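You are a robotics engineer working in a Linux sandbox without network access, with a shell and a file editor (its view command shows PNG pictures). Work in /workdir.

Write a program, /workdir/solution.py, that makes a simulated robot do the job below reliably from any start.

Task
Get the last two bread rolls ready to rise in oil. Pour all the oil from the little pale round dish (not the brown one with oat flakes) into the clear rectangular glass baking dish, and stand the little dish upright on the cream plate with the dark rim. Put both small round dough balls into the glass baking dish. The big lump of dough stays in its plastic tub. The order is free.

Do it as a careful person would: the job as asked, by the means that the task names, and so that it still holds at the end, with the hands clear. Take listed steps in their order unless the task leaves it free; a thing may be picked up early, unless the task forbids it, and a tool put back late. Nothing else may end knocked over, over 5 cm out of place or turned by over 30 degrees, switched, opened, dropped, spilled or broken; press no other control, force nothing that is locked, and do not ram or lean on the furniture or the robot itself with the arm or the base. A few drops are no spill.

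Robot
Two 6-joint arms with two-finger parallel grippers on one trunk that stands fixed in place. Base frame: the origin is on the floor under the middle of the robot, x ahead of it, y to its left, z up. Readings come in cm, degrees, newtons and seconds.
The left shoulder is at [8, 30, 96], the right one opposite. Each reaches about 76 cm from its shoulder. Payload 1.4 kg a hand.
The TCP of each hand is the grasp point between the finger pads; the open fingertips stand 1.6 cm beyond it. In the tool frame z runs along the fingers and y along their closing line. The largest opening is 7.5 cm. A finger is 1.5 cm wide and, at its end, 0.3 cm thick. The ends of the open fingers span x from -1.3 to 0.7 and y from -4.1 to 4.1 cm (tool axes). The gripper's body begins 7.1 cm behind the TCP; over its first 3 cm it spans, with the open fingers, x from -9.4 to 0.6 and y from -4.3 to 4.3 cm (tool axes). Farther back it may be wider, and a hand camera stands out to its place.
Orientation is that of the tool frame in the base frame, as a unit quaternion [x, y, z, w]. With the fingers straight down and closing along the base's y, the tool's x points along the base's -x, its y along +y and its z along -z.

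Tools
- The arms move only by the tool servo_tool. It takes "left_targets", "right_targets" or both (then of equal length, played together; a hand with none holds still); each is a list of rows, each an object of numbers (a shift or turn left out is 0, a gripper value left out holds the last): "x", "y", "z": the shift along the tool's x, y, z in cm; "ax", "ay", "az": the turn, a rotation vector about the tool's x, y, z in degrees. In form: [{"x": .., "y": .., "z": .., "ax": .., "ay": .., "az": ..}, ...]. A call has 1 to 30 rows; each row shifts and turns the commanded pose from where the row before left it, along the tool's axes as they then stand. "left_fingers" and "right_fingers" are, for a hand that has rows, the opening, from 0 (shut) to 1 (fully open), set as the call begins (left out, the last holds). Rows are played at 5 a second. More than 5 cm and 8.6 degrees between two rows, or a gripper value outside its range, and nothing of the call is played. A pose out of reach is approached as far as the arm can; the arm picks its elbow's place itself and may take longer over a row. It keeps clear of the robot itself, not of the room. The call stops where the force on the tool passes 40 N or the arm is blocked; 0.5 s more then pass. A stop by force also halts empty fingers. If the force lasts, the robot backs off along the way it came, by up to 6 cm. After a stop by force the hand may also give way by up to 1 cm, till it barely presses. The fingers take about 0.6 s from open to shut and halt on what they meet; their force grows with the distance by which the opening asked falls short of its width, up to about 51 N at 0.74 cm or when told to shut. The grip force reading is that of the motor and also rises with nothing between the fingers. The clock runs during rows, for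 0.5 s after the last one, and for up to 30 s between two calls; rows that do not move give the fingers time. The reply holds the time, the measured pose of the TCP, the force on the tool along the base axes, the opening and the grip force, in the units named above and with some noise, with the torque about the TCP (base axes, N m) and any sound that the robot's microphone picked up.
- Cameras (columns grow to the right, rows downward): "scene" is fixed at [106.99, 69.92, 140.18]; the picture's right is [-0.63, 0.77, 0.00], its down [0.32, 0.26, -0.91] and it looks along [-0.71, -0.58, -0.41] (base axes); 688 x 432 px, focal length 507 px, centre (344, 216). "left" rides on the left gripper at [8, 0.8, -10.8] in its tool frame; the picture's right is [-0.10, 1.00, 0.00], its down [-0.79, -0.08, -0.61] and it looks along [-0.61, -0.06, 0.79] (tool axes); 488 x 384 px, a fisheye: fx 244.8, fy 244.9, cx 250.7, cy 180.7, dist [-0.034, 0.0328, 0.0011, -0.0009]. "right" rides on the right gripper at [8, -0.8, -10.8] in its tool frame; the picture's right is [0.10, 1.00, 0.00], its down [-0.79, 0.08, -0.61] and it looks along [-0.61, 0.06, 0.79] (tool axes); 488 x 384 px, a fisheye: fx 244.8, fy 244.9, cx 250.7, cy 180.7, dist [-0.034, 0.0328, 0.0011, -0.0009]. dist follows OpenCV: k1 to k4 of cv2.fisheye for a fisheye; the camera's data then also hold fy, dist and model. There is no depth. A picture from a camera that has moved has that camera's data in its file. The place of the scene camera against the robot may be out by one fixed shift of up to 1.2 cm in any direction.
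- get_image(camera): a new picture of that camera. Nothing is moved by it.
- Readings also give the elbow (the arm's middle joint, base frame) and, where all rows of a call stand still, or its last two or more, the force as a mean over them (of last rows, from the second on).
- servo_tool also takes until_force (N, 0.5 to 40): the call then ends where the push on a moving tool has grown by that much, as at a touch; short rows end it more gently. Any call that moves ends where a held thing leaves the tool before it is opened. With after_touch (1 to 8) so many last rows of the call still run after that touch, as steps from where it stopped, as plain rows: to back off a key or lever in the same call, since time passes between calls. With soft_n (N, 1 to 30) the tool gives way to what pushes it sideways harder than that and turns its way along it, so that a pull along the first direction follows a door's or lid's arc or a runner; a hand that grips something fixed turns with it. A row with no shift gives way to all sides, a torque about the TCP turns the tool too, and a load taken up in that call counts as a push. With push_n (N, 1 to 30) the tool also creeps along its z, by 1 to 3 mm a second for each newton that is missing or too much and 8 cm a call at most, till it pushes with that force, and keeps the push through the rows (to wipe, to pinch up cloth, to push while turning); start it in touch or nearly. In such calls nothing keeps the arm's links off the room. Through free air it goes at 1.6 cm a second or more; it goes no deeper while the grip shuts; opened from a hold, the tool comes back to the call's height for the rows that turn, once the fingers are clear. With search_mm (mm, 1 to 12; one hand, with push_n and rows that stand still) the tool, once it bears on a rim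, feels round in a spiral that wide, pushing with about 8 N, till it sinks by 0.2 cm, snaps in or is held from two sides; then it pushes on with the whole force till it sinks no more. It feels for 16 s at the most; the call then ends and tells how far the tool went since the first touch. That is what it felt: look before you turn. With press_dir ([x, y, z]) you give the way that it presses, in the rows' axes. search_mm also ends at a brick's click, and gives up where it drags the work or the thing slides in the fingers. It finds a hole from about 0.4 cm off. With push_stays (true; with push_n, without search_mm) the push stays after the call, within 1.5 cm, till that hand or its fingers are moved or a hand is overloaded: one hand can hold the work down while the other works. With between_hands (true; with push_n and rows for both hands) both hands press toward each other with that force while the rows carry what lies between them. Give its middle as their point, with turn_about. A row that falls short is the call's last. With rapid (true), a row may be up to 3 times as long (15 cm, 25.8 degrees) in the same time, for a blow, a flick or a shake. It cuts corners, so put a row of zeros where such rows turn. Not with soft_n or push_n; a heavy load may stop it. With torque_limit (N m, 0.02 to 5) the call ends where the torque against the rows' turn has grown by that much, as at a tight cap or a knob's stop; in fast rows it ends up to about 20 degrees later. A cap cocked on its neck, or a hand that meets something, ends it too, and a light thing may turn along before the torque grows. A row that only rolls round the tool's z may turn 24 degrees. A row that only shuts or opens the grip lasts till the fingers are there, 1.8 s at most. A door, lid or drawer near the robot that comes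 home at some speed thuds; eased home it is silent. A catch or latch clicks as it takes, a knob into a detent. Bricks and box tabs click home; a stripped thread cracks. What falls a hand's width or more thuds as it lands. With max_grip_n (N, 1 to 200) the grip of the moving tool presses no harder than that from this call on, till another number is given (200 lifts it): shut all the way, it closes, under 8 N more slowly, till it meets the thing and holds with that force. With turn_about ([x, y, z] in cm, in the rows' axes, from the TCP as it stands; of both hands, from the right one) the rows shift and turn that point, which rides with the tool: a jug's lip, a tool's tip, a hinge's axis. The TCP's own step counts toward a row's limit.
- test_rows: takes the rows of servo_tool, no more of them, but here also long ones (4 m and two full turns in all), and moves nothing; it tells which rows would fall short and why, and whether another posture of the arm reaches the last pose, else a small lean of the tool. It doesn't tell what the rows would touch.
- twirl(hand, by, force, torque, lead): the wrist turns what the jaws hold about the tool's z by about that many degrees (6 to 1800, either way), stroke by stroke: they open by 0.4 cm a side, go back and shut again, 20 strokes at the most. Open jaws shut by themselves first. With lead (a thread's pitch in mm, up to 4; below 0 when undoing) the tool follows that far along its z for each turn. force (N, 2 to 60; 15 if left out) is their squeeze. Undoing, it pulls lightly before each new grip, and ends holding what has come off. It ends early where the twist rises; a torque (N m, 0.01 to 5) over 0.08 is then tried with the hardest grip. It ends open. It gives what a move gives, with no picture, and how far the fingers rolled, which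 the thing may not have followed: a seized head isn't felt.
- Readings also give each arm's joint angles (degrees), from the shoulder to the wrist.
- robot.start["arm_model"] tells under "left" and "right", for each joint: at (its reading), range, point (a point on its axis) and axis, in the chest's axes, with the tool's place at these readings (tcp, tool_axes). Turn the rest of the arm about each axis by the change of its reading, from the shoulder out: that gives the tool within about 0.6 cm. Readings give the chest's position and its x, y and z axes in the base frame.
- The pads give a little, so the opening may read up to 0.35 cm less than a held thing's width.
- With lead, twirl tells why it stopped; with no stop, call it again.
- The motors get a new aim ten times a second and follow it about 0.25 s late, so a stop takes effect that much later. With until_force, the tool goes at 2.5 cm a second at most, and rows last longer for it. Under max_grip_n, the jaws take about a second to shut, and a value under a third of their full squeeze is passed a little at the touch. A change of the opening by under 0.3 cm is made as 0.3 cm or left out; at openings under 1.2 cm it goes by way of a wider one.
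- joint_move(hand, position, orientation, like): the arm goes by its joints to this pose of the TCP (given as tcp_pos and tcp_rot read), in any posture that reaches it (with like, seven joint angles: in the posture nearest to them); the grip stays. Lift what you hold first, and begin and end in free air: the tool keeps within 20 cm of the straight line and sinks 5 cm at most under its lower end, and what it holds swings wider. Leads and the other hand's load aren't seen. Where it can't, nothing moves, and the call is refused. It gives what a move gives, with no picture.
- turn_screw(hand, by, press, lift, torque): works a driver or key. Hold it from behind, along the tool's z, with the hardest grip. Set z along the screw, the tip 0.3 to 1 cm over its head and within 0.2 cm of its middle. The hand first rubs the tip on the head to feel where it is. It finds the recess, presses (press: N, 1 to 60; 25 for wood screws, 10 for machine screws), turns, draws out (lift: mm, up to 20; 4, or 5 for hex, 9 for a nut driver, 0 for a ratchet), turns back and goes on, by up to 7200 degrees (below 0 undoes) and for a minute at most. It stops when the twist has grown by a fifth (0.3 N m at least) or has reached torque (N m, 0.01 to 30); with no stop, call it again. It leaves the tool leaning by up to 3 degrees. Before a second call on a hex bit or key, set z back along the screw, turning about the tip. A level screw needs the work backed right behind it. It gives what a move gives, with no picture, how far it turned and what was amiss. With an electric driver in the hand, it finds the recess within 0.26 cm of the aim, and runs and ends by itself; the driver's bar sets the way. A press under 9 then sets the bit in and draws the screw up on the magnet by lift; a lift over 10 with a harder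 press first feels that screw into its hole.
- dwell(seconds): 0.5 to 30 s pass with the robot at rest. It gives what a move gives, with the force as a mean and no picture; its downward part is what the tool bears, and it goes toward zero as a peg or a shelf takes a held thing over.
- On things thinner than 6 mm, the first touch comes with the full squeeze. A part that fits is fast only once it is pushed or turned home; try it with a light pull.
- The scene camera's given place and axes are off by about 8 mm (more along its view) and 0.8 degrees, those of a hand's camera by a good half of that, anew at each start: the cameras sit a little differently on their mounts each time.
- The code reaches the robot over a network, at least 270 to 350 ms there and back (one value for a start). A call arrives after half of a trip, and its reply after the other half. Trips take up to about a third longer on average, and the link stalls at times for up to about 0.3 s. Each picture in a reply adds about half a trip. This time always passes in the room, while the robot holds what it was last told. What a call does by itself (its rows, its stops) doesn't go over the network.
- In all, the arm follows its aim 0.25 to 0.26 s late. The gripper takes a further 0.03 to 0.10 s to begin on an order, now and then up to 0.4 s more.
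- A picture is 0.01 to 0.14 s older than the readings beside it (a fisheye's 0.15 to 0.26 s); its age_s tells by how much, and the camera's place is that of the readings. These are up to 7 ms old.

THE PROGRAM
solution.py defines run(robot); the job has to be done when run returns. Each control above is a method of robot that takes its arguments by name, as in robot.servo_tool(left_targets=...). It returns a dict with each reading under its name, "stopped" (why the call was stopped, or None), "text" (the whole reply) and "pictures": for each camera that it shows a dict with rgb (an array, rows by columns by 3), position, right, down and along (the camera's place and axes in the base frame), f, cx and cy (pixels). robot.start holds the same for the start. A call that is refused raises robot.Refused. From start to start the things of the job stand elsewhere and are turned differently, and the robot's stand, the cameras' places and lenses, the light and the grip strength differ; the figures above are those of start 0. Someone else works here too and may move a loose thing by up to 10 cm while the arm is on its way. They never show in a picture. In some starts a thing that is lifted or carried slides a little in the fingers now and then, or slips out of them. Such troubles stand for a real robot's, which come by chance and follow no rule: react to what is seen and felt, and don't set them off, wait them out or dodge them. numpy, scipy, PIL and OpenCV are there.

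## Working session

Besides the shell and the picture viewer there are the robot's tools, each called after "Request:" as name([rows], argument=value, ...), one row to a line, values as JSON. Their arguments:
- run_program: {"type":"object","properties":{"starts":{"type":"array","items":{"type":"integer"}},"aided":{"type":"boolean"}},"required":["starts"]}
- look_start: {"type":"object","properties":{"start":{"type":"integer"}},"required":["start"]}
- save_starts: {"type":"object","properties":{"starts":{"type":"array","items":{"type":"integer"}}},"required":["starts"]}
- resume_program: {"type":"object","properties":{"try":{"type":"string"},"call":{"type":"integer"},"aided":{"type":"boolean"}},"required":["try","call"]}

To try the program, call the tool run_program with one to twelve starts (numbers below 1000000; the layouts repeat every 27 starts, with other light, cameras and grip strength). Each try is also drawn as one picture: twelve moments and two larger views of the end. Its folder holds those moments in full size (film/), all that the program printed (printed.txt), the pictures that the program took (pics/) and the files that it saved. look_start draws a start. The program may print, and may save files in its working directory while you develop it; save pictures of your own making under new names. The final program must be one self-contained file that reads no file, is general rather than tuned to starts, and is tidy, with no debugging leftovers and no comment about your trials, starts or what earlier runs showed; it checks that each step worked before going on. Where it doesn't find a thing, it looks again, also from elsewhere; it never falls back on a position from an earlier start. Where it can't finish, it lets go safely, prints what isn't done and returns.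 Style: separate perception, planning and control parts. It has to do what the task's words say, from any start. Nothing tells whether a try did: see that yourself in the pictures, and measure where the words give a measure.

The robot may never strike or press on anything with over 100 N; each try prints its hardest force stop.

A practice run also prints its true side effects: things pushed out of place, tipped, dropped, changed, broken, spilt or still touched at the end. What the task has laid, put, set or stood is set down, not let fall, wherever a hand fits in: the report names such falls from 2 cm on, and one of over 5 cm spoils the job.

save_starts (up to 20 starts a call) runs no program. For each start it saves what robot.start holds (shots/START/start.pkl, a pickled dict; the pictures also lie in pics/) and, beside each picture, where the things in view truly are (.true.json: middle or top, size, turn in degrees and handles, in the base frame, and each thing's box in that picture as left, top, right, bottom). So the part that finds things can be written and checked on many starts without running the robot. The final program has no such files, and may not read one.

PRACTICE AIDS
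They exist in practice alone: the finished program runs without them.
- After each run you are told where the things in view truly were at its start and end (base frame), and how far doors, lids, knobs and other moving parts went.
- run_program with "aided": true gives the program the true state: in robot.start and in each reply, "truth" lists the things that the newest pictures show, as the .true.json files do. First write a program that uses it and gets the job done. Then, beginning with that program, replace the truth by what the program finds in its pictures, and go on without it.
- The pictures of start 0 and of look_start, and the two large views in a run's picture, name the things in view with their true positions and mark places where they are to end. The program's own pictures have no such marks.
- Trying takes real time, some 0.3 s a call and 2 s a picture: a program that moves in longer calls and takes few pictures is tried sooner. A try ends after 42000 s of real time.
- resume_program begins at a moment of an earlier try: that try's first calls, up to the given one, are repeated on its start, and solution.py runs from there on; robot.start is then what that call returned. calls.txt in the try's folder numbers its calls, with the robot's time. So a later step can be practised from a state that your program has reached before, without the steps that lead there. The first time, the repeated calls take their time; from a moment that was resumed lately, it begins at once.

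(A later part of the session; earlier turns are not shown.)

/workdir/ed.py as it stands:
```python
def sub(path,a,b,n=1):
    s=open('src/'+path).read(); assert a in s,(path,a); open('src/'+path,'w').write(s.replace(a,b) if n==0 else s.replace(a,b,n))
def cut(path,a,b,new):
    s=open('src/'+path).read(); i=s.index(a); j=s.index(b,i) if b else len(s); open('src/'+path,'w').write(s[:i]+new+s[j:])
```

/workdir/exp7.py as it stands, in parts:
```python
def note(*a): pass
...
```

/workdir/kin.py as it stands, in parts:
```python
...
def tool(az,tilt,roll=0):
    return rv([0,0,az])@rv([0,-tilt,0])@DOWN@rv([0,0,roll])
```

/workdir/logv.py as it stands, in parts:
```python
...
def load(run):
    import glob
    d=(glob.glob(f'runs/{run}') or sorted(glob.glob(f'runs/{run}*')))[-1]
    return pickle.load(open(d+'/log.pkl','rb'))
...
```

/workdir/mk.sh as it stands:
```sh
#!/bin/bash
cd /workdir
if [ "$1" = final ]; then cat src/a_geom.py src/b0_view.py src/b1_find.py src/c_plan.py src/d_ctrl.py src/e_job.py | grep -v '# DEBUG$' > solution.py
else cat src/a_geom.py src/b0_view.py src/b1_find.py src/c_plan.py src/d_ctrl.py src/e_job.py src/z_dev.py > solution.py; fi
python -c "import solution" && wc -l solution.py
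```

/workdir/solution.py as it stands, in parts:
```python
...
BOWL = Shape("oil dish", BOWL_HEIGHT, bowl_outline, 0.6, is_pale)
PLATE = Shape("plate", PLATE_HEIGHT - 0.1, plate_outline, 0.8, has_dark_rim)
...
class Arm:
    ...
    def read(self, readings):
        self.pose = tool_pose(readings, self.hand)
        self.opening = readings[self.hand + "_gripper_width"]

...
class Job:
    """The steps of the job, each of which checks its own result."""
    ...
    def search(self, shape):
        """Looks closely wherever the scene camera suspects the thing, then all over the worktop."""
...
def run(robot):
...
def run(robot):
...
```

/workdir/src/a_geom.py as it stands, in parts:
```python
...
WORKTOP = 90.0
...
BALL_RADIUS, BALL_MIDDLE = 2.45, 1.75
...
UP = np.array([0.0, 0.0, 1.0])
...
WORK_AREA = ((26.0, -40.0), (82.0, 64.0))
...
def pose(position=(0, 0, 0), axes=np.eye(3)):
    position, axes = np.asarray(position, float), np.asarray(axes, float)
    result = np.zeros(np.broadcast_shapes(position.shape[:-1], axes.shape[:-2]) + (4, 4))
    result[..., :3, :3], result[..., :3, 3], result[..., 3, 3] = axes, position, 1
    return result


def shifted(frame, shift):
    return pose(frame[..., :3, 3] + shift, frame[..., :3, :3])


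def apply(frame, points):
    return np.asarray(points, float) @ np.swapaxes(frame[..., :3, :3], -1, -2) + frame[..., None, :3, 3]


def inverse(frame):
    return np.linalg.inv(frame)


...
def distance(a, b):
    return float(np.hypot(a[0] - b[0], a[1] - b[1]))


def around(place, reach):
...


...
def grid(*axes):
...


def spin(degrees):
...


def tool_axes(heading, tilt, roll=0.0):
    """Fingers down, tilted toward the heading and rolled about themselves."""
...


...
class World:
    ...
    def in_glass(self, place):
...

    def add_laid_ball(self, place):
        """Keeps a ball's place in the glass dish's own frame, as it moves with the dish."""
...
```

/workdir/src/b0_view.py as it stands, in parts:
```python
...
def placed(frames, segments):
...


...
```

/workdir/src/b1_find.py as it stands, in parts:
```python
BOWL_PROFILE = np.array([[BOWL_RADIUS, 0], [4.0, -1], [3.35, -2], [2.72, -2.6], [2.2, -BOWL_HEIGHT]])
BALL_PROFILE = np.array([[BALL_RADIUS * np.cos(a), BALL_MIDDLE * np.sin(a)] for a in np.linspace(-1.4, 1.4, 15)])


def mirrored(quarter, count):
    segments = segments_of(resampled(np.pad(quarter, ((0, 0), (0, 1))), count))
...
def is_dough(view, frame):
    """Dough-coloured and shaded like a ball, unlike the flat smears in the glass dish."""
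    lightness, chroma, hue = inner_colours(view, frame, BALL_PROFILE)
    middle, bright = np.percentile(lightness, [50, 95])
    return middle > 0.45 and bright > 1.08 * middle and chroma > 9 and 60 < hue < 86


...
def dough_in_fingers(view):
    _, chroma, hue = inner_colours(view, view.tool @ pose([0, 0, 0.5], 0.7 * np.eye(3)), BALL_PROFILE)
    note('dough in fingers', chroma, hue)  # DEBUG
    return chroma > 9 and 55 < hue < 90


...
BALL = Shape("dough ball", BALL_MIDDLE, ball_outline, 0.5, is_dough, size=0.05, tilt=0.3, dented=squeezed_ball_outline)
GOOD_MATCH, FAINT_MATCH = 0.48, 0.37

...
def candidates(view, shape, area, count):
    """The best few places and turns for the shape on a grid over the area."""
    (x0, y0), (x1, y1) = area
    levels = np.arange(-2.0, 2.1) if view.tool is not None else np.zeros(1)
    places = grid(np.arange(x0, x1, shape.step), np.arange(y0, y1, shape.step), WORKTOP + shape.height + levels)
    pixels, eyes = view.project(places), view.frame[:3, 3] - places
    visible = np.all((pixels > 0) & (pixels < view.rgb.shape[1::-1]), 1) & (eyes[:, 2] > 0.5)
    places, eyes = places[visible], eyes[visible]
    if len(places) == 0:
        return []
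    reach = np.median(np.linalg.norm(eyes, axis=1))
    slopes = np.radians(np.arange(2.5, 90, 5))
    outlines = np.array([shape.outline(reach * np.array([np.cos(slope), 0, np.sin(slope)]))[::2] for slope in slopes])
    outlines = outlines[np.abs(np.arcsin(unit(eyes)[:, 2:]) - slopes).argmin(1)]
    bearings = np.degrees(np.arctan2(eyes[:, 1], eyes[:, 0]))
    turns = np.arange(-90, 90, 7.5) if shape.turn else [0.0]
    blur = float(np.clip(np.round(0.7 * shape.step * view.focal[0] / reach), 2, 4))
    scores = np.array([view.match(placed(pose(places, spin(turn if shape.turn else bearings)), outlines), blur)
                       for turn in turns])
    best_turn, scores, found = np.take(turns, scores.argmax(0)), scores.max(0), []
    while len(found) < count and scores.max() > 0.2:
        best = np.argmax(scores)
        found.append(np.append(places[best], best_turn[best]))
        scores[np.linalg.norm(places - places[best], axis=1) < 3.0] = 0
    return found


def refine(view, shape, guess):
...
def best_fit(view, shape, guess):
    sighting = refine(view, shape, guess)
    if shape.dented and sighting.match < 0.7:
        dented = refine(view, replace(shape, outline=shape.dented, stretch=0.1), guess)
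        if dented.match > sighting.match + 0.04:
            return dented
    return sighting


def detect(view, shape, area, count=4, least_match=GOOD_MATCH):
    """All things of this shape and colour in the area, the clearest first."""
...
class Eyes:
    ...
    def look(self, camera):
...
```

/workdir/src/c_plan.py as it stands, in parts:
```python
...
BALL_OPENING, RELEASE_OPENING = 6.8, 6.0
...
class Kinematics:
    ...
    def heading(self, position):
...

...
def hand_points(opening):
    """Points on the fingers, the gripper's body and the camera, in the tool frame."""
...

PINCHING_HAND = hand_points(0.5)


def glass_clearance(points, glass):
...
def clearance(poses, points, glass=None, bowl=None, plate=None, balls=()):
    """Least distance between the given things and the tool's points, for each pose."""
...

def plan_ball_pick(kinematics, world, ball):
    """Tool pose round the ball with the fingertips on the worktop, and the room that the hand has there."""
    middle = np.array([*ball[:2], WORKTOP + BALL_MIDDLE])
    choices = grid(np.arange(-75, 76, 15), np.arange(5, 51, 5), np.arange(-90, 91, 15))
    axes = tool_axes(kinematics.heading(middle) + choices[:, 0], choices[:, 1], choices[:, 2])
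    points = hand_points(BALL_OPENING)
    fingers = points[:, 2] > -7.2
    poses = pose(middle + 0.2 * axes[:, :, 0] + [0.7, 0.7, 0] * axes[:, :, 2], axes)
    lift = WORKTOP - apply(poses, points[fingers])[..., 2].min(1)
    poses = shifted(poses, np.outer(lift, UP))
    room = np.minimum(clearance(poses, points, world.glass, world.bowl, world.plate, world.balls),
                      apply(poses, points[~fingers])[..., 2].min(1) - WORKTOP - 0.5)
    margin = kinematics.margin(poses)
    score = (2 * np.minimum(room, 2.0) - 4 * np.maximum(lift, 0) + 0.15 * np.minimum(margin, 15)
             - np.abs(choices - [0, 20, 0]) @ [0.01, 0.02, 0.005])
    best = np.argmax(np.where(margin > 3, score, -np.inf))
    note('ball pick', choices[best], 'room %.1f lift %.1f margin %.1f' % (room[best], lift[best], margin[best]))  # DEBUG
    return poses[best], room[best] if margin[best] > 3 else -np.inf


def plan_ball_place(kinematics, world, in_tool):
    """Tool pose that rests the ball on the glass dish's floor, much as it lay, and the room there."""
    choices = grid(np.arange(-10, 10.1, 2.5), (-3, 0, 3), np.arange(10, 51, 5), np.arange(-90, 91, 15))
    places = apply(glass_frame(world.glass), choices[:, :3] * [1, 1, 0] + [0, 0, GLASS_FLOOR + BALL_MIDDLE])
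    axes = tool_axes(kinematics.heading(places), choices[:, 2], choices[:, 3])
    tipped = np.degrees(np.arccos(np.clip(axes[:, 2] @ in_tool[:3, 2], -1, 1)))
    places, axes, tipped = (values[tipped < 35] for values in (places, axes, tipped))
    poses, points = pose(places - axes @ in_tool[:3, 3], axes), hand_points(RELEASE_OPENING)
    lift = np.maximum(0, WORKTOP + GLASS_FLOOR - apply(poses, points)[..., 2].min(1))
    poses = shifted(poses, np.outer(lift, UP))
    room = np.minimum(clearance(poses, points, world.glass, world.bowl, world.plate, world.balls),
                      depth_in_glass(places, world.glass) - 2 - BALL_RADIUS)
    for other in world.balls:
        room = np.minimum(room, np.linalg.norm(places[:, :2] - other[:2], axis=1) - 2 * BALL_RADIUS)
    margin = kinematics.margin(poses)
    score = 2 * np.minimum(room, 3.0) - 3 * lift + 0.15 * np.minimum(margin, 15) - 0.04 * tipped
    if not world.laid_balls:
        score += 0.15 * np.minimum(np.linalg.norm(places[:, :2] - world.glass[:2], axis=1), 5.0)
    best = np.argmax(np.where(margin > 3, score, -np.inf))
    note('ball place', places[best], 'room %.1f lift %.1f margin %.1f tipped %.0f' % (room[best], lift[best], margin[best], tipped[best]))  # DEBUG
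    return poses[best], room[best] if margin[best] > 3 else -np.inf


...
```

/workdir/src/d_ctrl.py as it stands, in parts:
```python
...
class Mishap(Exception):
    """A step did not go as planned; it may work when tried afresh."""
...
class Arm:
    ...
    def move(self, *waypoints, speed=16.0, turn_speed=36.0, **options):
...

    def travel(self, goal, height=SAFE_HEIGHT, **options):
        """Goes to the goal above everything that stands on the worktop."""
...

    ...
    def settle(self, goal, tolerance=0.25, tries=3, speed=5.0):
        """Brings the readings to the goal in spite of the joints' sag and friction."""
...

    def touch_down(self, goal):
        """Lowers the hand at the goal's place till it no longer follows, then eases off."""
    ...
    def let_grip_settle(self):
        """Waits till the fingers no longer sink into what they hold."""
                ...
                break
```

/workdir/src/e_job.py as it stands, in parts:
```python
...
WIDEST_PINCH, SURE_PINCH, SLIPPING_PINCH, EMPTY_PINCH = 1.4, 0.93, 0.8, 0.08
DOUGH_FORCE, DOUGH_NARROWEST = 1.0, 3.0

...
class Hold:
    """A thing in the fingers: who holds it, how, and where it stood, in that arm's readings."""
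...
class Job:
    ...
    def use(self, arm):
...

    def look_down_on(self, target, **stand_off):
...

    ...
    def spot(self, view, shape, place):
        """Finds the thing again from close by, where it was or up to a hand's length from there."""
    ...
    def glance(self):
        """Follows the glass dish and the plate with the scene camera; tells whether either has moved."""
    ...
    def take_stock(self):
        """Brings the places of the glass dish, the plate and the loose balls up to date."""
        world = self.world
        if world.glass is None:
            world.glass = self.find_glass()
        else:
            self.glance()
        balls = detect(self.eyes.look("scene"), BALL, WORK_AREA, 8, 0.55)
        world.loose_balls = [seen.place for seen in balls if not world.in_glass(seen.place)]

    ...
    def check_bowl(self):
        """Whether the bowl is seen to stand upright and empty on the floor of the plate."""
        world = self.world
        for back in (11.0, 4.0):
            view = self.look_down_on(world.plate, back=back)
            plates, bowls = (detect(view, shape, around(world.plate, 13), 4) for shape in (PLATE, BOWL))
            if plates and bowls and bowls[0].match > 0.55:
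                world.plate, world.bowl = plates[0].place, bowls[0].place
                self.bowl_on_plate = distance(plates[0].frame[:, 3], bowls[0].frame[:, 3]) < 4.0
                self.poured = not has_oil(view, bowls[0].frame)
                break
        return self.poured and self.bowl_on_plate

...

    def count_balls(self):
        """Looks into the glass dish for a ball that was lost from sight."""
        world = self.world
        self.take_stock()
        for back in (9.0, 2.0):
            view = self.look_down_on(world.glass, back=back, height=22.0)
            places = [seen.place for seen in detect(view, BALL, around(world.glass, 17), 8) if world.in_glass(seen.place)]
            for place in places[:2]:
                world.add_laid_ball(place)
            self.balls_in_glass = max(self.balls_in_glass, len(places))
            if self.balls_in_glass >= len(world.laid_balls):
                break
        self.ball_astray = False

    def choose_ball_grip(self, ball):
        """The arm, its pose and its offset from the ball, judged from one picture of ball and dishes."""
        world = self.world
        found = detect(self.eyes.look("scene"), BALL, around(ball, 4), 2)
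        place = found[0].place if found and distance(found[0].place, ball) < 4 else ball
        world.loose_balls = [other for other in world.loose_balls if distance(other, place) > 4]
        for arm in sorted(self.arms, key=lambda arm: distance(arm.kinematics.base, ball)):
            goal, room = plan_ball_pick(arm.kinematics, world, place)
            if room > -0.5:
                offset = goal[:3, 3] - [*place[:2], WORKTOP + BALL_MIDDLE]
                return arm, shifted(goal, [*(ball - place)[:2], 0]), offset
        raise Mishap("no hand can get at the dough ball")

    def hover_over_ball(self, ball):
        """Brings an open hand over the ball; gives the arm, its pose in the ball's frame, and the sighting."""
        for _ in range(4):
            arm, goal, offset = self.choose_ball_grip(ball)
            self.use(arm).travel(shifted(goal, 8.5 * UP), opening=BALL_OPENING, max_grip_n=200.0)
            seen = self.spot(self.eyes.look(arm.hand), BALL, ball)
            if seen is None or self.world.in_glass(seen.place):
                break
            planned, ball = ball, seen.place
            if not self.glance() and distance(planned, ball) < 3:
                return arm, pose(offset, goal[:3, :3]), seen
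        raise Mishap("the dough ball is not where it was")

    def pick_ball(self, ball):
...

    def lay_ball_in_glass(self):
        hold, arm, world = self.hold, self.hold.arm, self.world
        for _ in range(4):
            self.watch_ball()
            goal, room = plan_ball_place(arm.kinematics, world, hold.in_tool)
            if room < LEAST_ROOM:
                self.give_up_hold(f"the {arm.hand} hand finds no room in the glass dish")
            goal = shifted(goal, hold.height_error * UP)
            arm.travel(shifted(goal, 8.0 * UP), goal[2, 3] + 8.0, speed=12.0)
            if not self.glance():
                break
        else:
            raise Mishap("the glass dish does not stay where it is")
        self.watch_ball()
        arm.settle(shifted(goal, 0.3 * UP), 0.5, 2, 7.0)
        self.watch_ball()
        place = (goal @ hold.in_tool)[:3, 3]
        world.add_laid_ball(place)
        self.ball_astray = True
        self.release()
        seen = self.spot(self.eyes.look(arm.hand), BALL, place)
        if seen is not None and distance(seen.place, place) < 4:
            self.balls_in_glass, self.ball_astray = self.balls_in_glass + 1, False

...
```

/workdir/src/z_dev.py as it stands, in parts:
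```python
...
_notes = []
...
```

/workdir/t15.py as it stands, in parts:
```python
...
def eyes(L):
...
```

```bash
cd /workdir; python - <<'E'
from ed import *
sub('b1_find.py','''    turns = np.arange(-90, 90, 7.5) if shape.turn else [0.0]
    blur = float(np.clip(np.round(0.7 * shape.step * view.focal[0] / reach), 2, 4))
    scores = np.array([view.match(placed(pose(places, spin(turn if shape.turn else bearings)), outlines), blur)
                       for turn in turns])
    best_turn, scores, found = np.take(turns, scores.argmax(0)), scores.max(0), []
''','''    turns = np.arange(-90, 90, 7.5) if shape.turn else [0.0]
    blur = float(np.clip(np.round(0.7 * shape.step * view.focal[0] / reach), 2, 4))

    def match(axes):
        return view.match(placed(pose(places, axes), outlines), blur)

    facing = spin(bearings)
    scores = np.array([match(spin(turn) if shape.turn else facing) for turn in turns])
    best_turn, scores, found = np.take(turns, scores.argmax(0)), scores.max(0), []
    for form in OBLONGS if shape.dented else ():
        scores = np.maximum(scores, match(facing @ form) - 0.08)
''')
sub('b1_find.py','''BALL_PROFILE = np.array([[BALL_RADIUS * np.cos(a), BALL_MIDDLE * np.sin(a)] for a in np.linspace(-1.4, 1.4, 15)])
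''','''BALL_PROFILE = np.array([[BALL_RADIUS * np.cos(a), BALL_MIDDLE * np.sin(a)] for a in np.linspace(-1.4, 1.4, 15)])
# Dough keeps the shape that the fingers gave it.
OBLONGS = [spin(turn) @ np.diag([1.08, 0.72, 1.2]) @ spin(-turn) for turn in (0, 45, 90, 135)]
''')
sub('b1_find.py','dented.match > sighting.match + 0.04','dented.match > sighting.match + 0.06')
sub('b1_find.py','bright > 1.08 * middle','bright > 1.1 * middle')
sub('b1_find.py','return chroma > 9 and 55 < hue < 90','return chroma > 12.5 and 62 < hue < 90')
cut('c_plan.py','def plan_ball_pick','def plan_ball_place','''def plan_ball_pick(kinematics, world, ball, error):
    """The tool's pose in the ball's frame, with the fingertips on the worktop, and the room that it has.

    The arm reads the ball's place with the given error. A bent elbow keeps the hand steady, and its camera
    should look past the glass dish, not through it.
    """
    middle = np.array([*ball[:2], WORKTOP + BALL_MIDDLE])
    choices = grid(np.arange(-75, 76, 15), np.arange(5, 51, 5), np.arange(-90, 91, 15))
    axes = tool_axes(kinematics.heading(middle) + choices[:, 0], choices[:, 1], choices[:, 2])
    points = hand_points(BALL_OPENING)
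    fingers = points[:, 2] > -7.2
    poses = pose(middle + 0.2 * axes[:, :, 0] + [0.7, 0.7, 0] * axes[:, :, 2], axes)
    lift = WORKTOP - apply(poses, points[fingers])[..., 2].min(1)
    poses = shifted(poses, np.outer(lift, UP))
    room = np.minimum(clearance(poses, points, world.glass, world.bowl, world.plate, world.balls),
                      apply(poses, points[~fingers])[..., 2].min(1) - WORKTOP - 0.5)
    margin = kinematics.margin(shifted(poses, [*error[:2], 0]))
    score = (2 * np.minimum(room, 2.0) - 4 * np.maximum(lift, 0) + np.interp(margin, [0, 15, 42], [0, 2.25, 3.6])
             + 0.25 * np.minimum(clearance(poses, SIGHT_LINE, world.glass), 2.5)
             - np.abs(choices - [0, 20, 0]) @ [0.01, 0.02, 0.005])
    best = np.argmax(np.where(margin > 3, score, -np.inf))
    note('ball pick', choices[best], 'room %.1f lift %.1f margin %.1f sight %.1f' % (room[best], lift[best], margin[best], clearance(poses[best], SIGHT_LINE, world.glass)))  # DEBUG
    return shifted(poses[best], -middle), room[best] if margin[best] > 3 else -np.inf


''')
sub('c_plan.py','''PINCHING_HAND = hand_points(0.5)
''','''PINCHING_HAND = hand_points(0.5)
SIGHT_LINE = np.outer(np.linspace(0.2, 0.8, 5), [8.0, 0.0, -10.8])
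''')
sub('e_job.py','DOUGH_FORCE, DOUGH_NARROWEST = 1.0, 3.0','DOUGH_FORCE, DOUGH_NARROWEST = 1.0, 2.4')
cut('e_job.py','    def count_balls','    def lay_ball_in_glass','''    def count_balls(self):
        """Looks into the glass dish for a ball that was lost from sight and does not lie outside it."""
        world = self.world
        self.take_stock()
        missing = 2 - len(world.loose_balls)
        for back in (9.0, 2.0):
            if self.balls_in_glass < missing:
                view = self.look_down_on(world.glass, back=back, height=22.0)
                found = [seen for seen in detect(view, BALL, around(world.glass, 17), 8) if world.in_glass(seen.place)]
                for seen in found[:missing]:
                    world.add_laid_ball(seen.place)
                self.balls_in_glass = max(self.balls_in_glass, len(found[:missing]))
        self.ball_astray = self.balls_in_glass < missing

    def choose_ball_grip(self, ball):
        """The arm and its pose in the ball's frame, judged from one picture of ball and dishes."""
        world = self.world
        found = detect(self.eyes.look("scene"), BALL, around(ball, 4), 2)
        place = found[0].place if found and distance(found[0].place, ball) < 4 else ball
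        world.loose_balls = [other for other in world.loose_balls if distance(other, place) > 4]
        for arm in sorted(self.arms, key=lambda arm: distance(arm.kinematics.base, ball)):
            grip, room = plan_ball_pick(arm.kinematics, world, place, ball - place)
            if room > -0.5:
                return arm, grip
        raise Mishap("no hand can get at the dough ball")

    def hover_over_ball(self, ball):
        """Brings an open hand over the ball; gives the arm, its pose in the ball's frame, and the sighting."""
        for _ in range(4):
            arm, grip = self.choose_ball_grip(ball)
            hover = shifted(grip, [*ball[:2], WORKTOP + BALL_MIDDLE + 8.5])
            self.use(arm).travel(hover, opening=BALL_OPENING, max_grip_n=200.0)
            seen = self.spot(self.eyes.look(arm.hand), BALL, ball)
            if seen is None or self.world.in_glass(seen.place):
                break
            planned, ball = ball, seen.place
            if not self.glance() and distance(planned, ball) < 3:
                return arm, grip, seen
        raise Mishap("the dough ball is not where it was")

    def lower_round_ball(self, arm, grip, seen):
        """Takes the open fingers down to the worktop on both sides of the ball, anew if they miss it."""
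        arm.settle(shifted(grip, seen.frame[:3, 3] + 4.5 * UP), 0.5, 2, 10.0)
        near = self.spot(self.eyes.look(arm.hand), BALL, seen.place)
        if near is None or distance(near.place, seen.place) > 2.5:
            raise Mishap("the dough ball has moved")
        for _ in range(3):
            arm.touch_down(shifted(grip, near.frame[:3, 3]))
            low = self.spot(self.eyes.look(arm.hand), BALL, near.place)
            if low is not None and low.match > CLEAR_MATCH:
                near = low
            miss = near.frame[:3, 3] + grip[:3, 3] - arm.pose[:3, 3]
            note('miss', miss)  # DEBUG
            if np.hypot(*miss[:2]) < 1.3 and miss[2] > -1.6:
                return
            if np.hypot(*miss[:2]) > 4.5:
                break
            arm.move(shifted(arm.aim, 4.0 * UP), shifted(grip, near.frame[:3, 3] + 4.5 * UP), speed=8.0)
        raise Mishap("the fingers did not get down round the dough ball")

    def pick_ball(self, ball):
        arm, grip, seen = self.hover_over_ball(ball)
        self.lower_round_ball(arm, grip, seen)
        self.hold = Hold(arm, BALL, arm.pose @ inverse(grip), inverse(grip))
        arm.grip(DOUGH_NARROWEST, DOUGH_FORCE)
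        arm.let_grip_settle()
        arm.move(shifted(arm.aim, 2.0 * UP), speed=3.0)
        arm.let_grip_settle()

''')
sub('b1_find.py','GOOD_MATCH, FAINT_MATCH = 0.48, 0.37','CLEAR_MATCH, GOOD_MATCH, FAINT_MATCH = 0.55, 0.48, 0.37')
sub('e_job.py','BALL, WORK_AREA, 8, 0.55)','BALL, WORK_AREA, 8, CLEAR_MATCH)')
sub('e_job.py','bowls[0].match > 0.55','bowls[0].match > CLEAR_MATCH')
E
./mk.sh; cat > t16.py <<'E'
from t15 import *
import time
L=pickle.load(open('runs/036_start41020/log.pkl','rb')); E=eyes(L)
for i,(n,k,o) in enumerate(L):
    if n=='get_image' and i>80 and i<160 and ('look_down_on' in k['tag'] or 'search' in k['tag']):
        v=view(E,L,i); S._notes.clear(); t=time.time()
        f=S.detect(v,S.BALL,S.around(v.tool[:3,3]+[9,0,0],16) if v.tool is not None else S.WORK_AREA,5 if v.tool is not None else 8)
        print(i,k['tag'][-22:],'%.1fs'%(time.time()-t),S._notes[0][17:150])
E
OMP_NUM_THREADS=1 python t16.py
```

```text
1410 solution.py
92 unt_balls.look_down_on 1.0s  hand [('0.59c', [57.7, 15.0, 0.0]), ('0.59c', [57.8, 15.0, 0.0]), ('0.46c', [61.4, 7.2, 0.0]), ('0.44c', [63.6, 21.6, 0.0])]
95 do_balls.search 1.0s  scene [('0.60*', [57.9, 40.9, 0.0]), ('0.59c', [59.1, -4.8, 0.0]), ('0.57c', [64.6, -3.9, 0.0]), ('0.50*', [44.3, 40.1, 0.0])]
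97 search.look_down_on 1.0s  hand [('0.72*', [47.9, 36.4, 0.0]), ('0.72', [47.8, 36.4, 0.0]), ('0.69*', [61.2, 38.0, 0.0]), ('0.69', [61.4, 38.1, 0.0])] [-0.02  
128 do_balls.search 1.0s  scene [('0.61*', [54.6, 18.4, 0.0]), ('0.58c', [59.1, -4.8, 0.0]), ('0.56c', [64.6, -3.9, 0.0]), ('0.53c', [59.1, -14.0, 0.0])]
131 search.look_down_on 1.0s  hand [('0.62c', [58.1, -16.1, 0.0]), ('0.61c', [56.2, -5.7, 0.0]), ('0.61c', [56.2, -5.8, 0.0]), ('0.61c', [56.3, -5.7, 0.0])]
134 search.look_down_on 1.0s  hand [('0.73*', [48.3, 36.4, 0.0]), ('0.73', [48.5, 36.4, 0.0]), ('0.39c', [57.9, 29.8, 0.0]), ('0.39c', [57.9, 29.8, 0.0])] [-0.05 
136 search.look_down_on 1.0s  hand [('0.79*', [45.5, 34.7, 0.0]), ('0.49c', [61.8, 8.0, 0.0]), ('0.42c', [59.4, 3.1, 0.0]), ('0.42c', [59.3, 3.1, 0.0])] [-0.03 -0
139 search.look_down_on 0.9s  hand [('0.53c', [62.2, -8.9, 0.0]), ('0.51c', [64.3, -5.0, 0.0]), ('0.51c', [64.2, -5.0, 0.0]), ('0.51c', [64.3, -4.9, 0.0])]
142 search.look_down_on 1.0s  hand [('0.32c', [79.4, 44.5, 0.0]), ('0.31c', [73.8, 55.2, 0.0]), ('0.29', [59.4, 25.3, 0.0]), ('0.29', [59.4, 25.3, 0.0])]
144 search.look_down_on 0.9s  hand [('0.49c', [60.3, 7.7, 0.0]), ('0.47', [58.0, 14.2, 0.0]), ('0.47', [58.0, 14.2, 0.0]), ('0.43c', [69.7, 15.9, 0.0])]
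147 search.look_down_on 1.0s  hand [('0.41c', [62.4, -29.6, 0.0]), ('0.40c', [62.4, -24.8, 0.0]), ('0.36c', [62.7, -20.5, 0.0]), ('0.35c', [31.8, -15.8, 0.0])]
150 search.look_down_on 0.9s  hand [('0.74*', [50.0, 36.2, 0.0]), ('0.74', [50.0, 36.2, 0.0]), ('0.29c', [65.2, 51.1, 0.0]), ('0.29c', [65.2, 51.1, 0.0])] [-0.   
154 do_balls.search 1.0s  scene [('0.65c', [59.0, -4.3, 0.0]), ('0.62*', [54.6, 18.4, 0.0]), ('0.56c', [64.4, -3.8, 0.0]), ('0.54*', [44.2, 40.3, 0.0])]
156 search.look_down_on 0.9s  hand [('0.70*', [48.0, 36.2, 0.0]), ('0.70', [47.9, 36.2, 0.0]), ('0.41c', [36.9, 25.5, 0.0]), ('0.40c', [43.6, 21.3, 0.0])] [-0.03 
159 search.look_down_on 0.9s  hand [('0.60c', [58.0, -16.2, 0.0]), ('0.58c', [56.1, -5.8, 0.0]), ('0.58c', [56.0, -5.8, 0.0]), ('0.54c', [55.7, -10.2, 0.0])]
```

```bash
cd /workdir; cat > src/z_fault.py <<'E'


def _no_oil(self):
    self.world.plate = self.search(PLATE); self.world.bowl = self.search(BOWL); self.poured = self.bowl_on_plate = True
Job.do_oil = _no_oil
_init, _pick, _lower, _watch = Job.__init__, Job.pick_ball, Job.lower_round_ball, Job.watch_ball
def _i(self, robot):
    _init(self, robot); self.fault = FAULTS.get(round(robot.start['pictures']['scene']['position'][0], 2), ''); self.picks = 0; self.watches = 0; print('fault', self.fault)
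def _drop(arm, squeeze):
    try: arm.grip(squeeze, 4.0, rows=6)
    except Mishap: pass
    arm.grip(6.0, rows=3); arm.grip(DOUGH_NARROWEST, DOUGH_FORCE, rows=8); note('DROPPED')
def _p(self, ball):
    self.picks += 1; self.watches = 0
    _pick(self, ball)
    if self.fault == 'lift%d' % self.picks: _drop(self.hold.arm, 3.0)
    if self.fault == 'flat%d' % self.picks: _drop(self.hold.arm, 2.4)
    if self.fault == 'high%d' % self.picks: self.hold.arm.move(shifted(self.hold.arm.aim, 6 * UP)); _drop(self.hold.arm, 3.2)
def _w(self):
    self.watches += 1
    if self.fault == 'glass%d' % self.picks and self.watches == 2: _drop(self.hold.arm, 3.2)
    _watch(self)
def _l(self, arm, grip, seen):
    if self.fault == 'miss%d' % self.picks:
        td = arm.touch_down
        def once(goal): arm.touch_down = td; td(shifted(goal, [2.5, 0, 0]))
        arm.touch_down = once
    _lower(self, arm, grip, seen)
Job.__init__, Job.pick_ball, Job.lower_round_ball, Job.watch_ball = _i, _p, _l, _w
E
cat > mkf.py <<'E'
import sys,glob,pickle,subprocess
F={}
for a in sys.argv[1:]:
    s,f=a.split('='); d=sorted(glob.glob(f'runs/0[23]*_start{s}/log.pkl'))[0]
    F[round(pickle.load(open(d,'rb'))[0][2]['pictures']['scene']['position'][0],2)]=f
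assert len(F)==len(sys.argv)-1
subprocess.run('./mk.sh'); open('solution.py','a').write('FAULTS=%r\n'%F+open('src/z_fault.py').read()); print(F)
E
python mkf.py 41020=lift1 41015=high1 41018=glass1 41012=flat1 41014=miss1 41021=high2 41013=glass2 41017=lift2 && python -c "import solution"
```

```text
1410 solution.py
{np.float64(116.38): 'lift1', np.float64(110.83): 'high1', np.float64(116.86): 'glass1', np.float64(117.87): 'flat1', np.float64(111.41): 'miss1', np.float64(79.21): 'high2', np.float64(120.34): 'glass2', np.float64(126.45): 'lift2'}
```

Request:
run_program(starts=[41016,366781,41020,41015,41018,41012,41014,41021,41013,41017])

```text
start 41016: the program ran to its end; ended at 141 s after 78 calls; force stops 0; side effects: none; picture: runs/039_start41016/film.png
truly, at the start (base frame, cm): oil dish middle [36.1, -14.0, 91.5], turned 47.0 degrees; glass baking dish middle [46.3, 20.5, 92.7], turned 177.0 degrees; side plate middle [57.0, -5.0, 90.9], turned -90.0 degrees; dough ball middle [55.9, 41.1, 91.5]; glass dish top [46.3, 20.5, 90.5], turned 177.0 degrees; dough ball middle [43.0, 40.9, 91.5]; right bench cupboard drawer middle [55.0, -30.0, 77.9], slid to 0.0 (shut 0.0, open 47.5); middle bench cupboard drawer middle [55.0, 30.0, 77.9], slid to 0.0 (shut 0.0, open 47.5)
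truly, at the end (base frame, cm): oil dish middle [36.1, -14.0, 91.5], turned 47.0 degrees; glass baking dish middle [46.3, 20.5, 92.7], turned 177.0 degrees; side plate middle [57.0, -5.0, 90.9], turned -90.0 degrees; dough ball middle [50.9, 21.2, 92.1]; glass dish top [46.3, 20.5, 90.5], turned 177.0 degrees; dough ball middle [38.0, 22.0, 92.2]
truly, parts that move: right bench cupboard drawer slides from 0 (shut) to 475 (open) mm: 0 at the start, 0 to 0 on the way, 0 at the end; middle bench cupboard drawer slides from 0 (shut) to 475 (open) mm: 0 at the start, 0 to 0 on the way, 0 at the end; kitchen scale tare button slides from 0 (shut) to 2 (open) mm: -0 at the start, -0 to -0 on the way, -0 at the end
fault

start 366781: the program ran to its end; ended at 146 s after 82 calls; force stops 0; side effects: none; picture: runs/039_start366781/film.png
truly, at the start (base frame, cm): oil dish middle [42.6, -10.7, 91.5], turned 108.0 degrees; glass baking dish middle [56.0, 15.0, 92.7], turned 0.0 degrees; side plate middle [62.0, -10.0, 90.9], turned -90.0 degrees; dough ball middle [60.9, 36.1, 91.5]; glass dish top [56.0, 15.0, 90.5], turned 0.0 degrees; dough ball middle [48.0, 35.9, 91.5]; right bench cupboard drawer middle [60.0, -35.0, 77.9], slid to 0.0 (shut 0.0, open 47.5); middle bench cupboard drawer middle [60.0, 25.0, 77.9], slid to 0.0 (shut 0.0, open 47.5)
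truly, at the end (base frame, cm): oil dish middle [42.6, -10.7, 91.5], turned 108.0 degrees; glass baking dish middle [56.0, 15.0, 92.7], turned 0.0 degrees; side plate middle [62.0, -10.0, 90.9], turned -90.0 degrees; dough ball middle [48.0, 15.9, 92.1]; glass dish top [56.0, 15.0, 90.5], turned 0.0 degrees; dough ball middle [60.1, 15.6, 92.1]
truly, parts that move: right bench cupboard drawer slides from 0 (shut) to 475 (open) mm: 0 at the start, 0 to 0 on the way, 0 at the end; middle bench cupboard drawer slides from 0 (shut) to 475 (open) mm: 0 at the start, 0 to 0 on the way, 0 at the end; kitchen scale tare button slides from 0 (shut) to 2 (open) mm: -0 at the start, -0 to -0 on the way, -0 at the end
fault

start 41020: the program ran to its end; ended at 147 s after 81 calls; force stops 0; side effects: none; picture: runs/039_start41020/film.png
truly, at the start (base frame, cm): oil dish middle [40.5, -10.7, 91.5], turned 40.0 degrees; glass baking dish middle [52.5, 14.8, 92.7], turned 178.0 degrees; side plate middle [62.0, -10.0, 90.9], turned -90.0 degrees; dough ball middle [60.9, 36.1, 91.5]; glass dish top [52.5, 14.8, 90.5], turned 178.0 degrees; dough ball middle [48.0, 35.9, 91.5]; right bench cupboard drawer middle [60.0, -35.0, 77.9], slid to 0.0 (shut 0.0, open 47.5); middle bench cupboard drawer middle [60.0, 25.0, 77.9], slid to 0.0 (shut 0.0, open 47.5)
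truly, at the end (base frame, cm): oil dish middle [40.5, -10.7, 91.5], turned 40.0 degrees; glass baking dish middle [52.5, 14.8, 92.7], turned 178.0 degrees; side plate middle [62.0, -10.0, 90.9], turned -90.0 degrees; dough ball middle [54.5, 15.9, 92.0]; glass dish top [52.5, 14.8, 90.5], turned 178.0 degrees; dough ball middle [44.7, 15.8, 92.0]
truly, parts that move: right bench cupboard drawer slides from 0 (shut) to 475 (open) mm: 0 at the start, 0 to 0 on the way, 0 at the end; middle bench cupboard drawer slides from 0 (shut) to 475 (open) mm: 0 at the start, 0 to 0 on the way, 0 at the end; kitchen scale tare button slides from 0 (shut) to 2 (open) mm: -0 at the start, -0 to -0 on the way, -0 at the end
fault lift1

start 41015: the program ran to its end; ended at 297 s after 158 calls; force stops 0; side effects: none; picture: runs/039_start41015/film.png
truly, at the start (base frame, cm): oil dish middle [46.6, 0.8, 91.5], turned -172.0 degrees; glass baking dish middle [53.5, 29.2, 92.7], turned 175.0 degrees; side plate middle [62.0, 0.0, 90.9], turned -90.0 degrees; dough ball middle [60.9, 46.1, 91.5]; glass dish top [53.5, 29.2, 90.5], turned 175.0 degrees; dough ball middle [48.0, 45.9, 91.5]; right bench cupboard drawer middle [60.0, -25.0, 77.9], slid to 0.0 (shut 0.0, open 47.5)
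truly, at the end (base frame, cm): oil dish middle [46.6, 0.8, 91.5], turned -172.0 degrees; glass baking dish middle [53.5, 29.2, 92.7], turned 175.0 degrees; side plate middle [62.0, 0.0, 90.9], turned -90.0 degrees; dough ball middle [54.6, 29.2, 92.3]; glass dish top [53.5, 29.2, 90.5], turned 175.0 degrees; dough ball middle [44.8, 30.5, 92.1]
truly, parts that move: right bench cupboard drawer slides from 0 (shut) to 475 (open) mm: 0 at the start, 0 to 0 on the way, 0 at the end; middle bench cupboard drawer slides from 0 (shut) to 475 (open) mm: 0 at the start, 0 to 0 on the way, 0 at the end; kitchen scale tare button slides from 0 (shut) to 2 (open) mm: -0 at the start, -0 to -0 on the way, -0 at the end
fault high1
the dough ball has slipped out; looking again
stopped in row 1 (left hand): the held thing left the tool; the commanded pose is now the measured one; looking again
the dough ball has slipped out; looking again
the dough ball is not where it was; looking again

start 41018: the program ran to its end; ended at 160 s after 80 calls; force stops 0; side effects: none; picture: runs/039_start41018/film.png
truly, at the start (base frame, cm): oil dish middle [46.4, -0.9, 91.5], turned 14.0 degrees; glass baking dish middle [51.8, 26.5, 92.7], turned -166.0 degrees; side plate middle [62.0, 0.0, 90.9], turned -90.0 degrees; dough ball middle [60.9, 46.1, 91.5]; glass dish top [51.8, 26.5, 90.5], turned -166.0 degrees; dough ball middle [48.0, 45.9, 91.5]; right bench cupboard drawer middle [60.0, -25.0, 77.9], slid to 0.0 (shut 0.0, open 47.5)
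truly, at the end (base frame, cm): oil dish middle [46.4, -0.9, 91.5], turned 14.0 degrees; glass baking dish middle [51.8, 26.5, 92.7], turned -166.0 degrees; side plate middle [62.0, 0.0, 90.9], turned -90.0 degrees; dough ball middle [44.5, 25.3, 92.1]; glass dish top [51.8, 26.5, 90.5], turned -166.0 degrees; dough ball middle [56.7, 28.9, 92.2]
truly, parts that move: right bench cupboard drawer slides from 0 (shut) to 475 (open) mm: 0 at the start, 0 to 0 on the way, 0 at the end; middle bench cupboard drawer slides from 0 (shut) to 475 (open) mm: 0 at the start, 0 to 0 on the way, 0 at the end; kitchen scale tare button slides from 0 (shut) to 2 (open) mm: -0 at the start, -0 to -0 on the way, -0 at the end
fault glass1
the dough ball has slipped out; looking again

start 41012: the program ran to its end; ended at 153 s after 84 calls; force stops 0; side effects: none; picture: runs/039_start41012/film.png
truly, at the start (base frame, cm): oil dish middle [41.8, -6.4, 91.5], turned -75.0 degrees; glass baking dish middle [53.4, 24.3, 92.7], turned 2.0 degrees; side plate middle [62.0, 0.0, 90.9], turned -90.0 degrees; dough ball middle [60.9, 46.1, 91.5]; glass dish top [53.4, 24.3, 90.5], turned 2.0 degrees; dough ball middle [48.0, 45.9, 91.5]; right bench cupboard drawer middle [60.0, -25.0, 77.9], slid to 0.0 (shut 0.0, open 47.5)
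truly, at the end (base frame, cm): oil dish middle [41.8, -6.4, 91.5], turned -75.0 degrees; glass baking dish middle [53.4, 24.3, 92.7], turned 2.0 degrees; side plate middle [62.0, 0.0, 90.9], turned -90.0 degrees; dough ball middle [45.9, 24.6, 92.1]; glass dish top [53.4, 24.3, 90.5], turned 2.0 degrees; dough ball middle [58.6, 25.2, 92.0]
truly, parts that move: right bench cupboard drawer slides from 0 (shut) to 475 (open) mm: 0 at the start, 0 to 0 on the way, 0 at the end; middle bench cupboard drawer slides from 0 (shut) to 475 (open) mm: 0 at the start, 0 to 0 on the way, 0 at the end; kitchen scale tare button slides from 0 (shut) to 2 (open) mm: -0 at the start, -0 to -0 on the way, -0 at the end
fault flat1
stopped in row 3 (left hand): the held thing left the tool; the commanded pose is now the measured one; looking again

start 41014: the program ran to its end; ended at 155 s after 87 calls; force stops 0; side effects: none; picture: runs/039_start41014/film.png
truly, at the start (base frame, cm): oil dish middle [45.9, -10.7, 91.5], turned -2.0 degrees; glass baking dish middle [56.0, 25.0, 92.7], turned 0.0 degrees; side plate middle [62.0, 0.0, 90.9], turned -90.0 degrees; dough ball middle [60.9, 46.1, 91.5]; glass dish top [56.0, 25.0, 90.5], turned 0.0 degrees; dough ball middle [48.0, 45.9, 91.5]; right bench cupboard drawer middle [60.0, -25.0, 77.9], slid to 0.0 (shut 0.0, open 47.5)
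truly, at the end (base frame, cm): oil dish middle [45.9, -10.7, 91.5], turned -2.0 degrees; glass baking dish middle [56.0, 25.0, 92.7], turned 0.0 degrees; side plate middle [62.0, 0.0, 90.9], turned -90.0 degrees; dough ball middle [47.0, 25.4, 92.1]; glass dish top [56.0, 25.0, 90.5], turned 0.0 degrees; dough ball middle [60.3, 25.4, 92.1]
truly, parts that move: right bench cupboard drawer slides from 0 (shut) to 475 (open) mm: 0 at the start, 0 to 0 on the way, 0 at the end; middle bench cupboard drawer slides from 0 (shut) to 475 (open) mm: 0 at the start, 0 to 0 on the way, 0 at the end; kitchen scale tare button slides from 0 (shut) to 2 (open) mm: -0 at the start, -0 to -0 on the way, -0 at the end
fault miss1

start 41021: the program ran to its end; ended at 207 s after 113 calls; force stops 0; side effects: none; picture: runs/039_start41021/film.png
truly, at the start (base frame, cm): oil dish middle [40.2, -10.6, 91.5], turned 158.0 degrees; glass baking dish middle [51.0, 25.0, 92.7], turned 0.0 degrees; side plate middle [57.0, 0.0, 90.9], turned -90.0 degrees; dough ball middle [55.9, 46.1, 91.5]; glass dish top [51.0, 25.0, 90.5], turned 0.0 degrees; dough ball middle [43.0, 45.9, 91.5]; middle bench cupboard drawer middle [55.0, 35.0, 77.9], slid to 0.0 (shut 0.0, open 47.5)
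truly, at the end (base frame, cm): oil dish middle [40.2, -10.6, 91.5], turned 158.0 degrees; glass baking dish middle [51.0, 25.0, 92.7], turned 0.0 degrees; side plate middle [57.0, 0.0, 90.9], turned -90.0 degrees; dough ball middle [60.2, 25.2, 92.2]; glass dish top [51.0, 25.0, 90.5], turned 0.0 degrees; dough ball middle [47.0, 24.8, 92.1]
truly, parts that move: middle bench cupboard drawer slides from 0 (shut) to 475 (open) mm: 0 at the start, 0 to 0 on the way, 0 at the end; right bench cupboard drawer slides from 0 (shut) to 475 (open) mm: 0 at the start, 0 to 0 on the way, 0 at the end; kitchen scale tare button slides from 0 (shut) to 2 (open) mm: -0 at the start, -0 to -0 on the way, -0 at the end
fault high2
the dough ball has slipped out; looking again

start 41013: the program ran to its end; ended at 142 s after 78 calls; force stops 0; side effects: none; picture: runs/039_start41013/film.png
truly, at the start (base frame, cm): oil dish middle [36.1, 9.3, 91.5], turned -84.0 degrees; glass baking dish middle [51.0, 30.0, 92.7], turned 0.0 degrees; side plate middle [57.0, 5.0, 90.9], turned -90.0 degrees; dough ball middle [55.9, 51.1, 91.5]; glass dish top [51.0, 30.0, 90.5], turned 0.0 degrees; dough ball middle [43.0, 50.9, 91.5]; middle bench cupboard drawer middle [55.0, 40.0, 77.9], slid to 0.0 (shut 0.0, open 47.5)
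truly, at the end (base frame, cm): oil dish middle [36.1, 9.3, 91.5], turned -84.0 degrees; glass baking dish middle [51.0, 30.0, 92.7], turned 0.0 degrees; side plate middle [57.0, 5.0, 90.9], turned -90.0 degrees; dough ball middle [56.8, 30.7, 92.2]; glass dish top [51.0, 30.0, 90.5], turned 0.0 degrees; dough ball middle [47.1, 30.7, 92.1]; middle bench cupboard drawer middle [55.0, 40.0, 77.9], slid to 0.0 (shut 0.0, open 47.5)
truly, parts that move: middle bench cupboard drawer slides from 0 (shut) to 475 (open) mm: 0 at the start, 0 to 0 on the way, 0 at the end; right bench cupboard drawer slides from 0 (shut) to 475 (open) mm: 0 at the start, 0 to 0 on the way, 0 at the end; kitchen scale tare button slides from 0 (shut) to 2 (open) mm: -0 at the start, -0 to -0 on the way, -0 at the end
fault glass2
the dough ball has slipped out; looking again

start 41017: the program ran to its end; ended at 395 s after 172 calls; force stops 0; side effects: dough ball on the floor; picture: runs/039_start41017/film.png
truly, at the start (base frame, cm): oil dish middle [39.4, -14.9, 91.5], turned -123.0 degrees; glass baking dish middle [52.6, 15.8, 92.7], turned 2.0 degrees; side plate middle [62.0, -10.0, 90.9], turned -90.0 degrees; dough ball middle [60.9, 36.1, 91.5]; glass dish top [52.6, 15.8, 90.5], turned 2.0 degrees; dough ball middle [48.0, 35.9, 91.5]; right bench cupboard drawer middle [60.0, -35.0, 77.9], slid to 0.0 (shut 0.0, open 47.5); middle bench cupboard drawer middle [60.0, 25.0, 77.9], slid to 0.0 (shut 0.0, open 47.5)
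truly, at the end (base frame, cm): oil dish middle [39.4, -14.9, 91.5], turned -123.0 degrees; glass baking dish middle [52.6, 15.8, 92.7], turned 2.0 degrees; side plate middle [62.0, -10.0, 90.9], turned -90.0 degrees; dough ball middle [17.0, 46.9, 1.6]; glass dish top [52.6, 15.8, 90.5], turned 2.0 degrees; dough ball middle [45.4, 14.4, 92.1]
truly, parts that move: right bench cupboard drawer slides from 0 (shut) to 475 (open) mm: 0 at the start, 0 to 0 on the way, 0 at the end; middle bench cupboard drawer slides from 0 (shut) to 475 (open) mm: 0 at the start, 0 to 0 on the way, 0 at the end; kitchen scale tare button slides from 0 (shut) to 2 (open) mm: -0 at the start, -0 to -0 on the way, -0 at the end
fault lift2
the dough ball has slipped out; looking again
stopped in row 19 (left hand): the held thing left the tool; the commanded pose is now the measured one; looking again
no dough ball was found; looking again
no dough ball was found; looking again
no dough ball was found; looking again
Not done: only 1 of the 2 dough balls are seen in the glass dish
```

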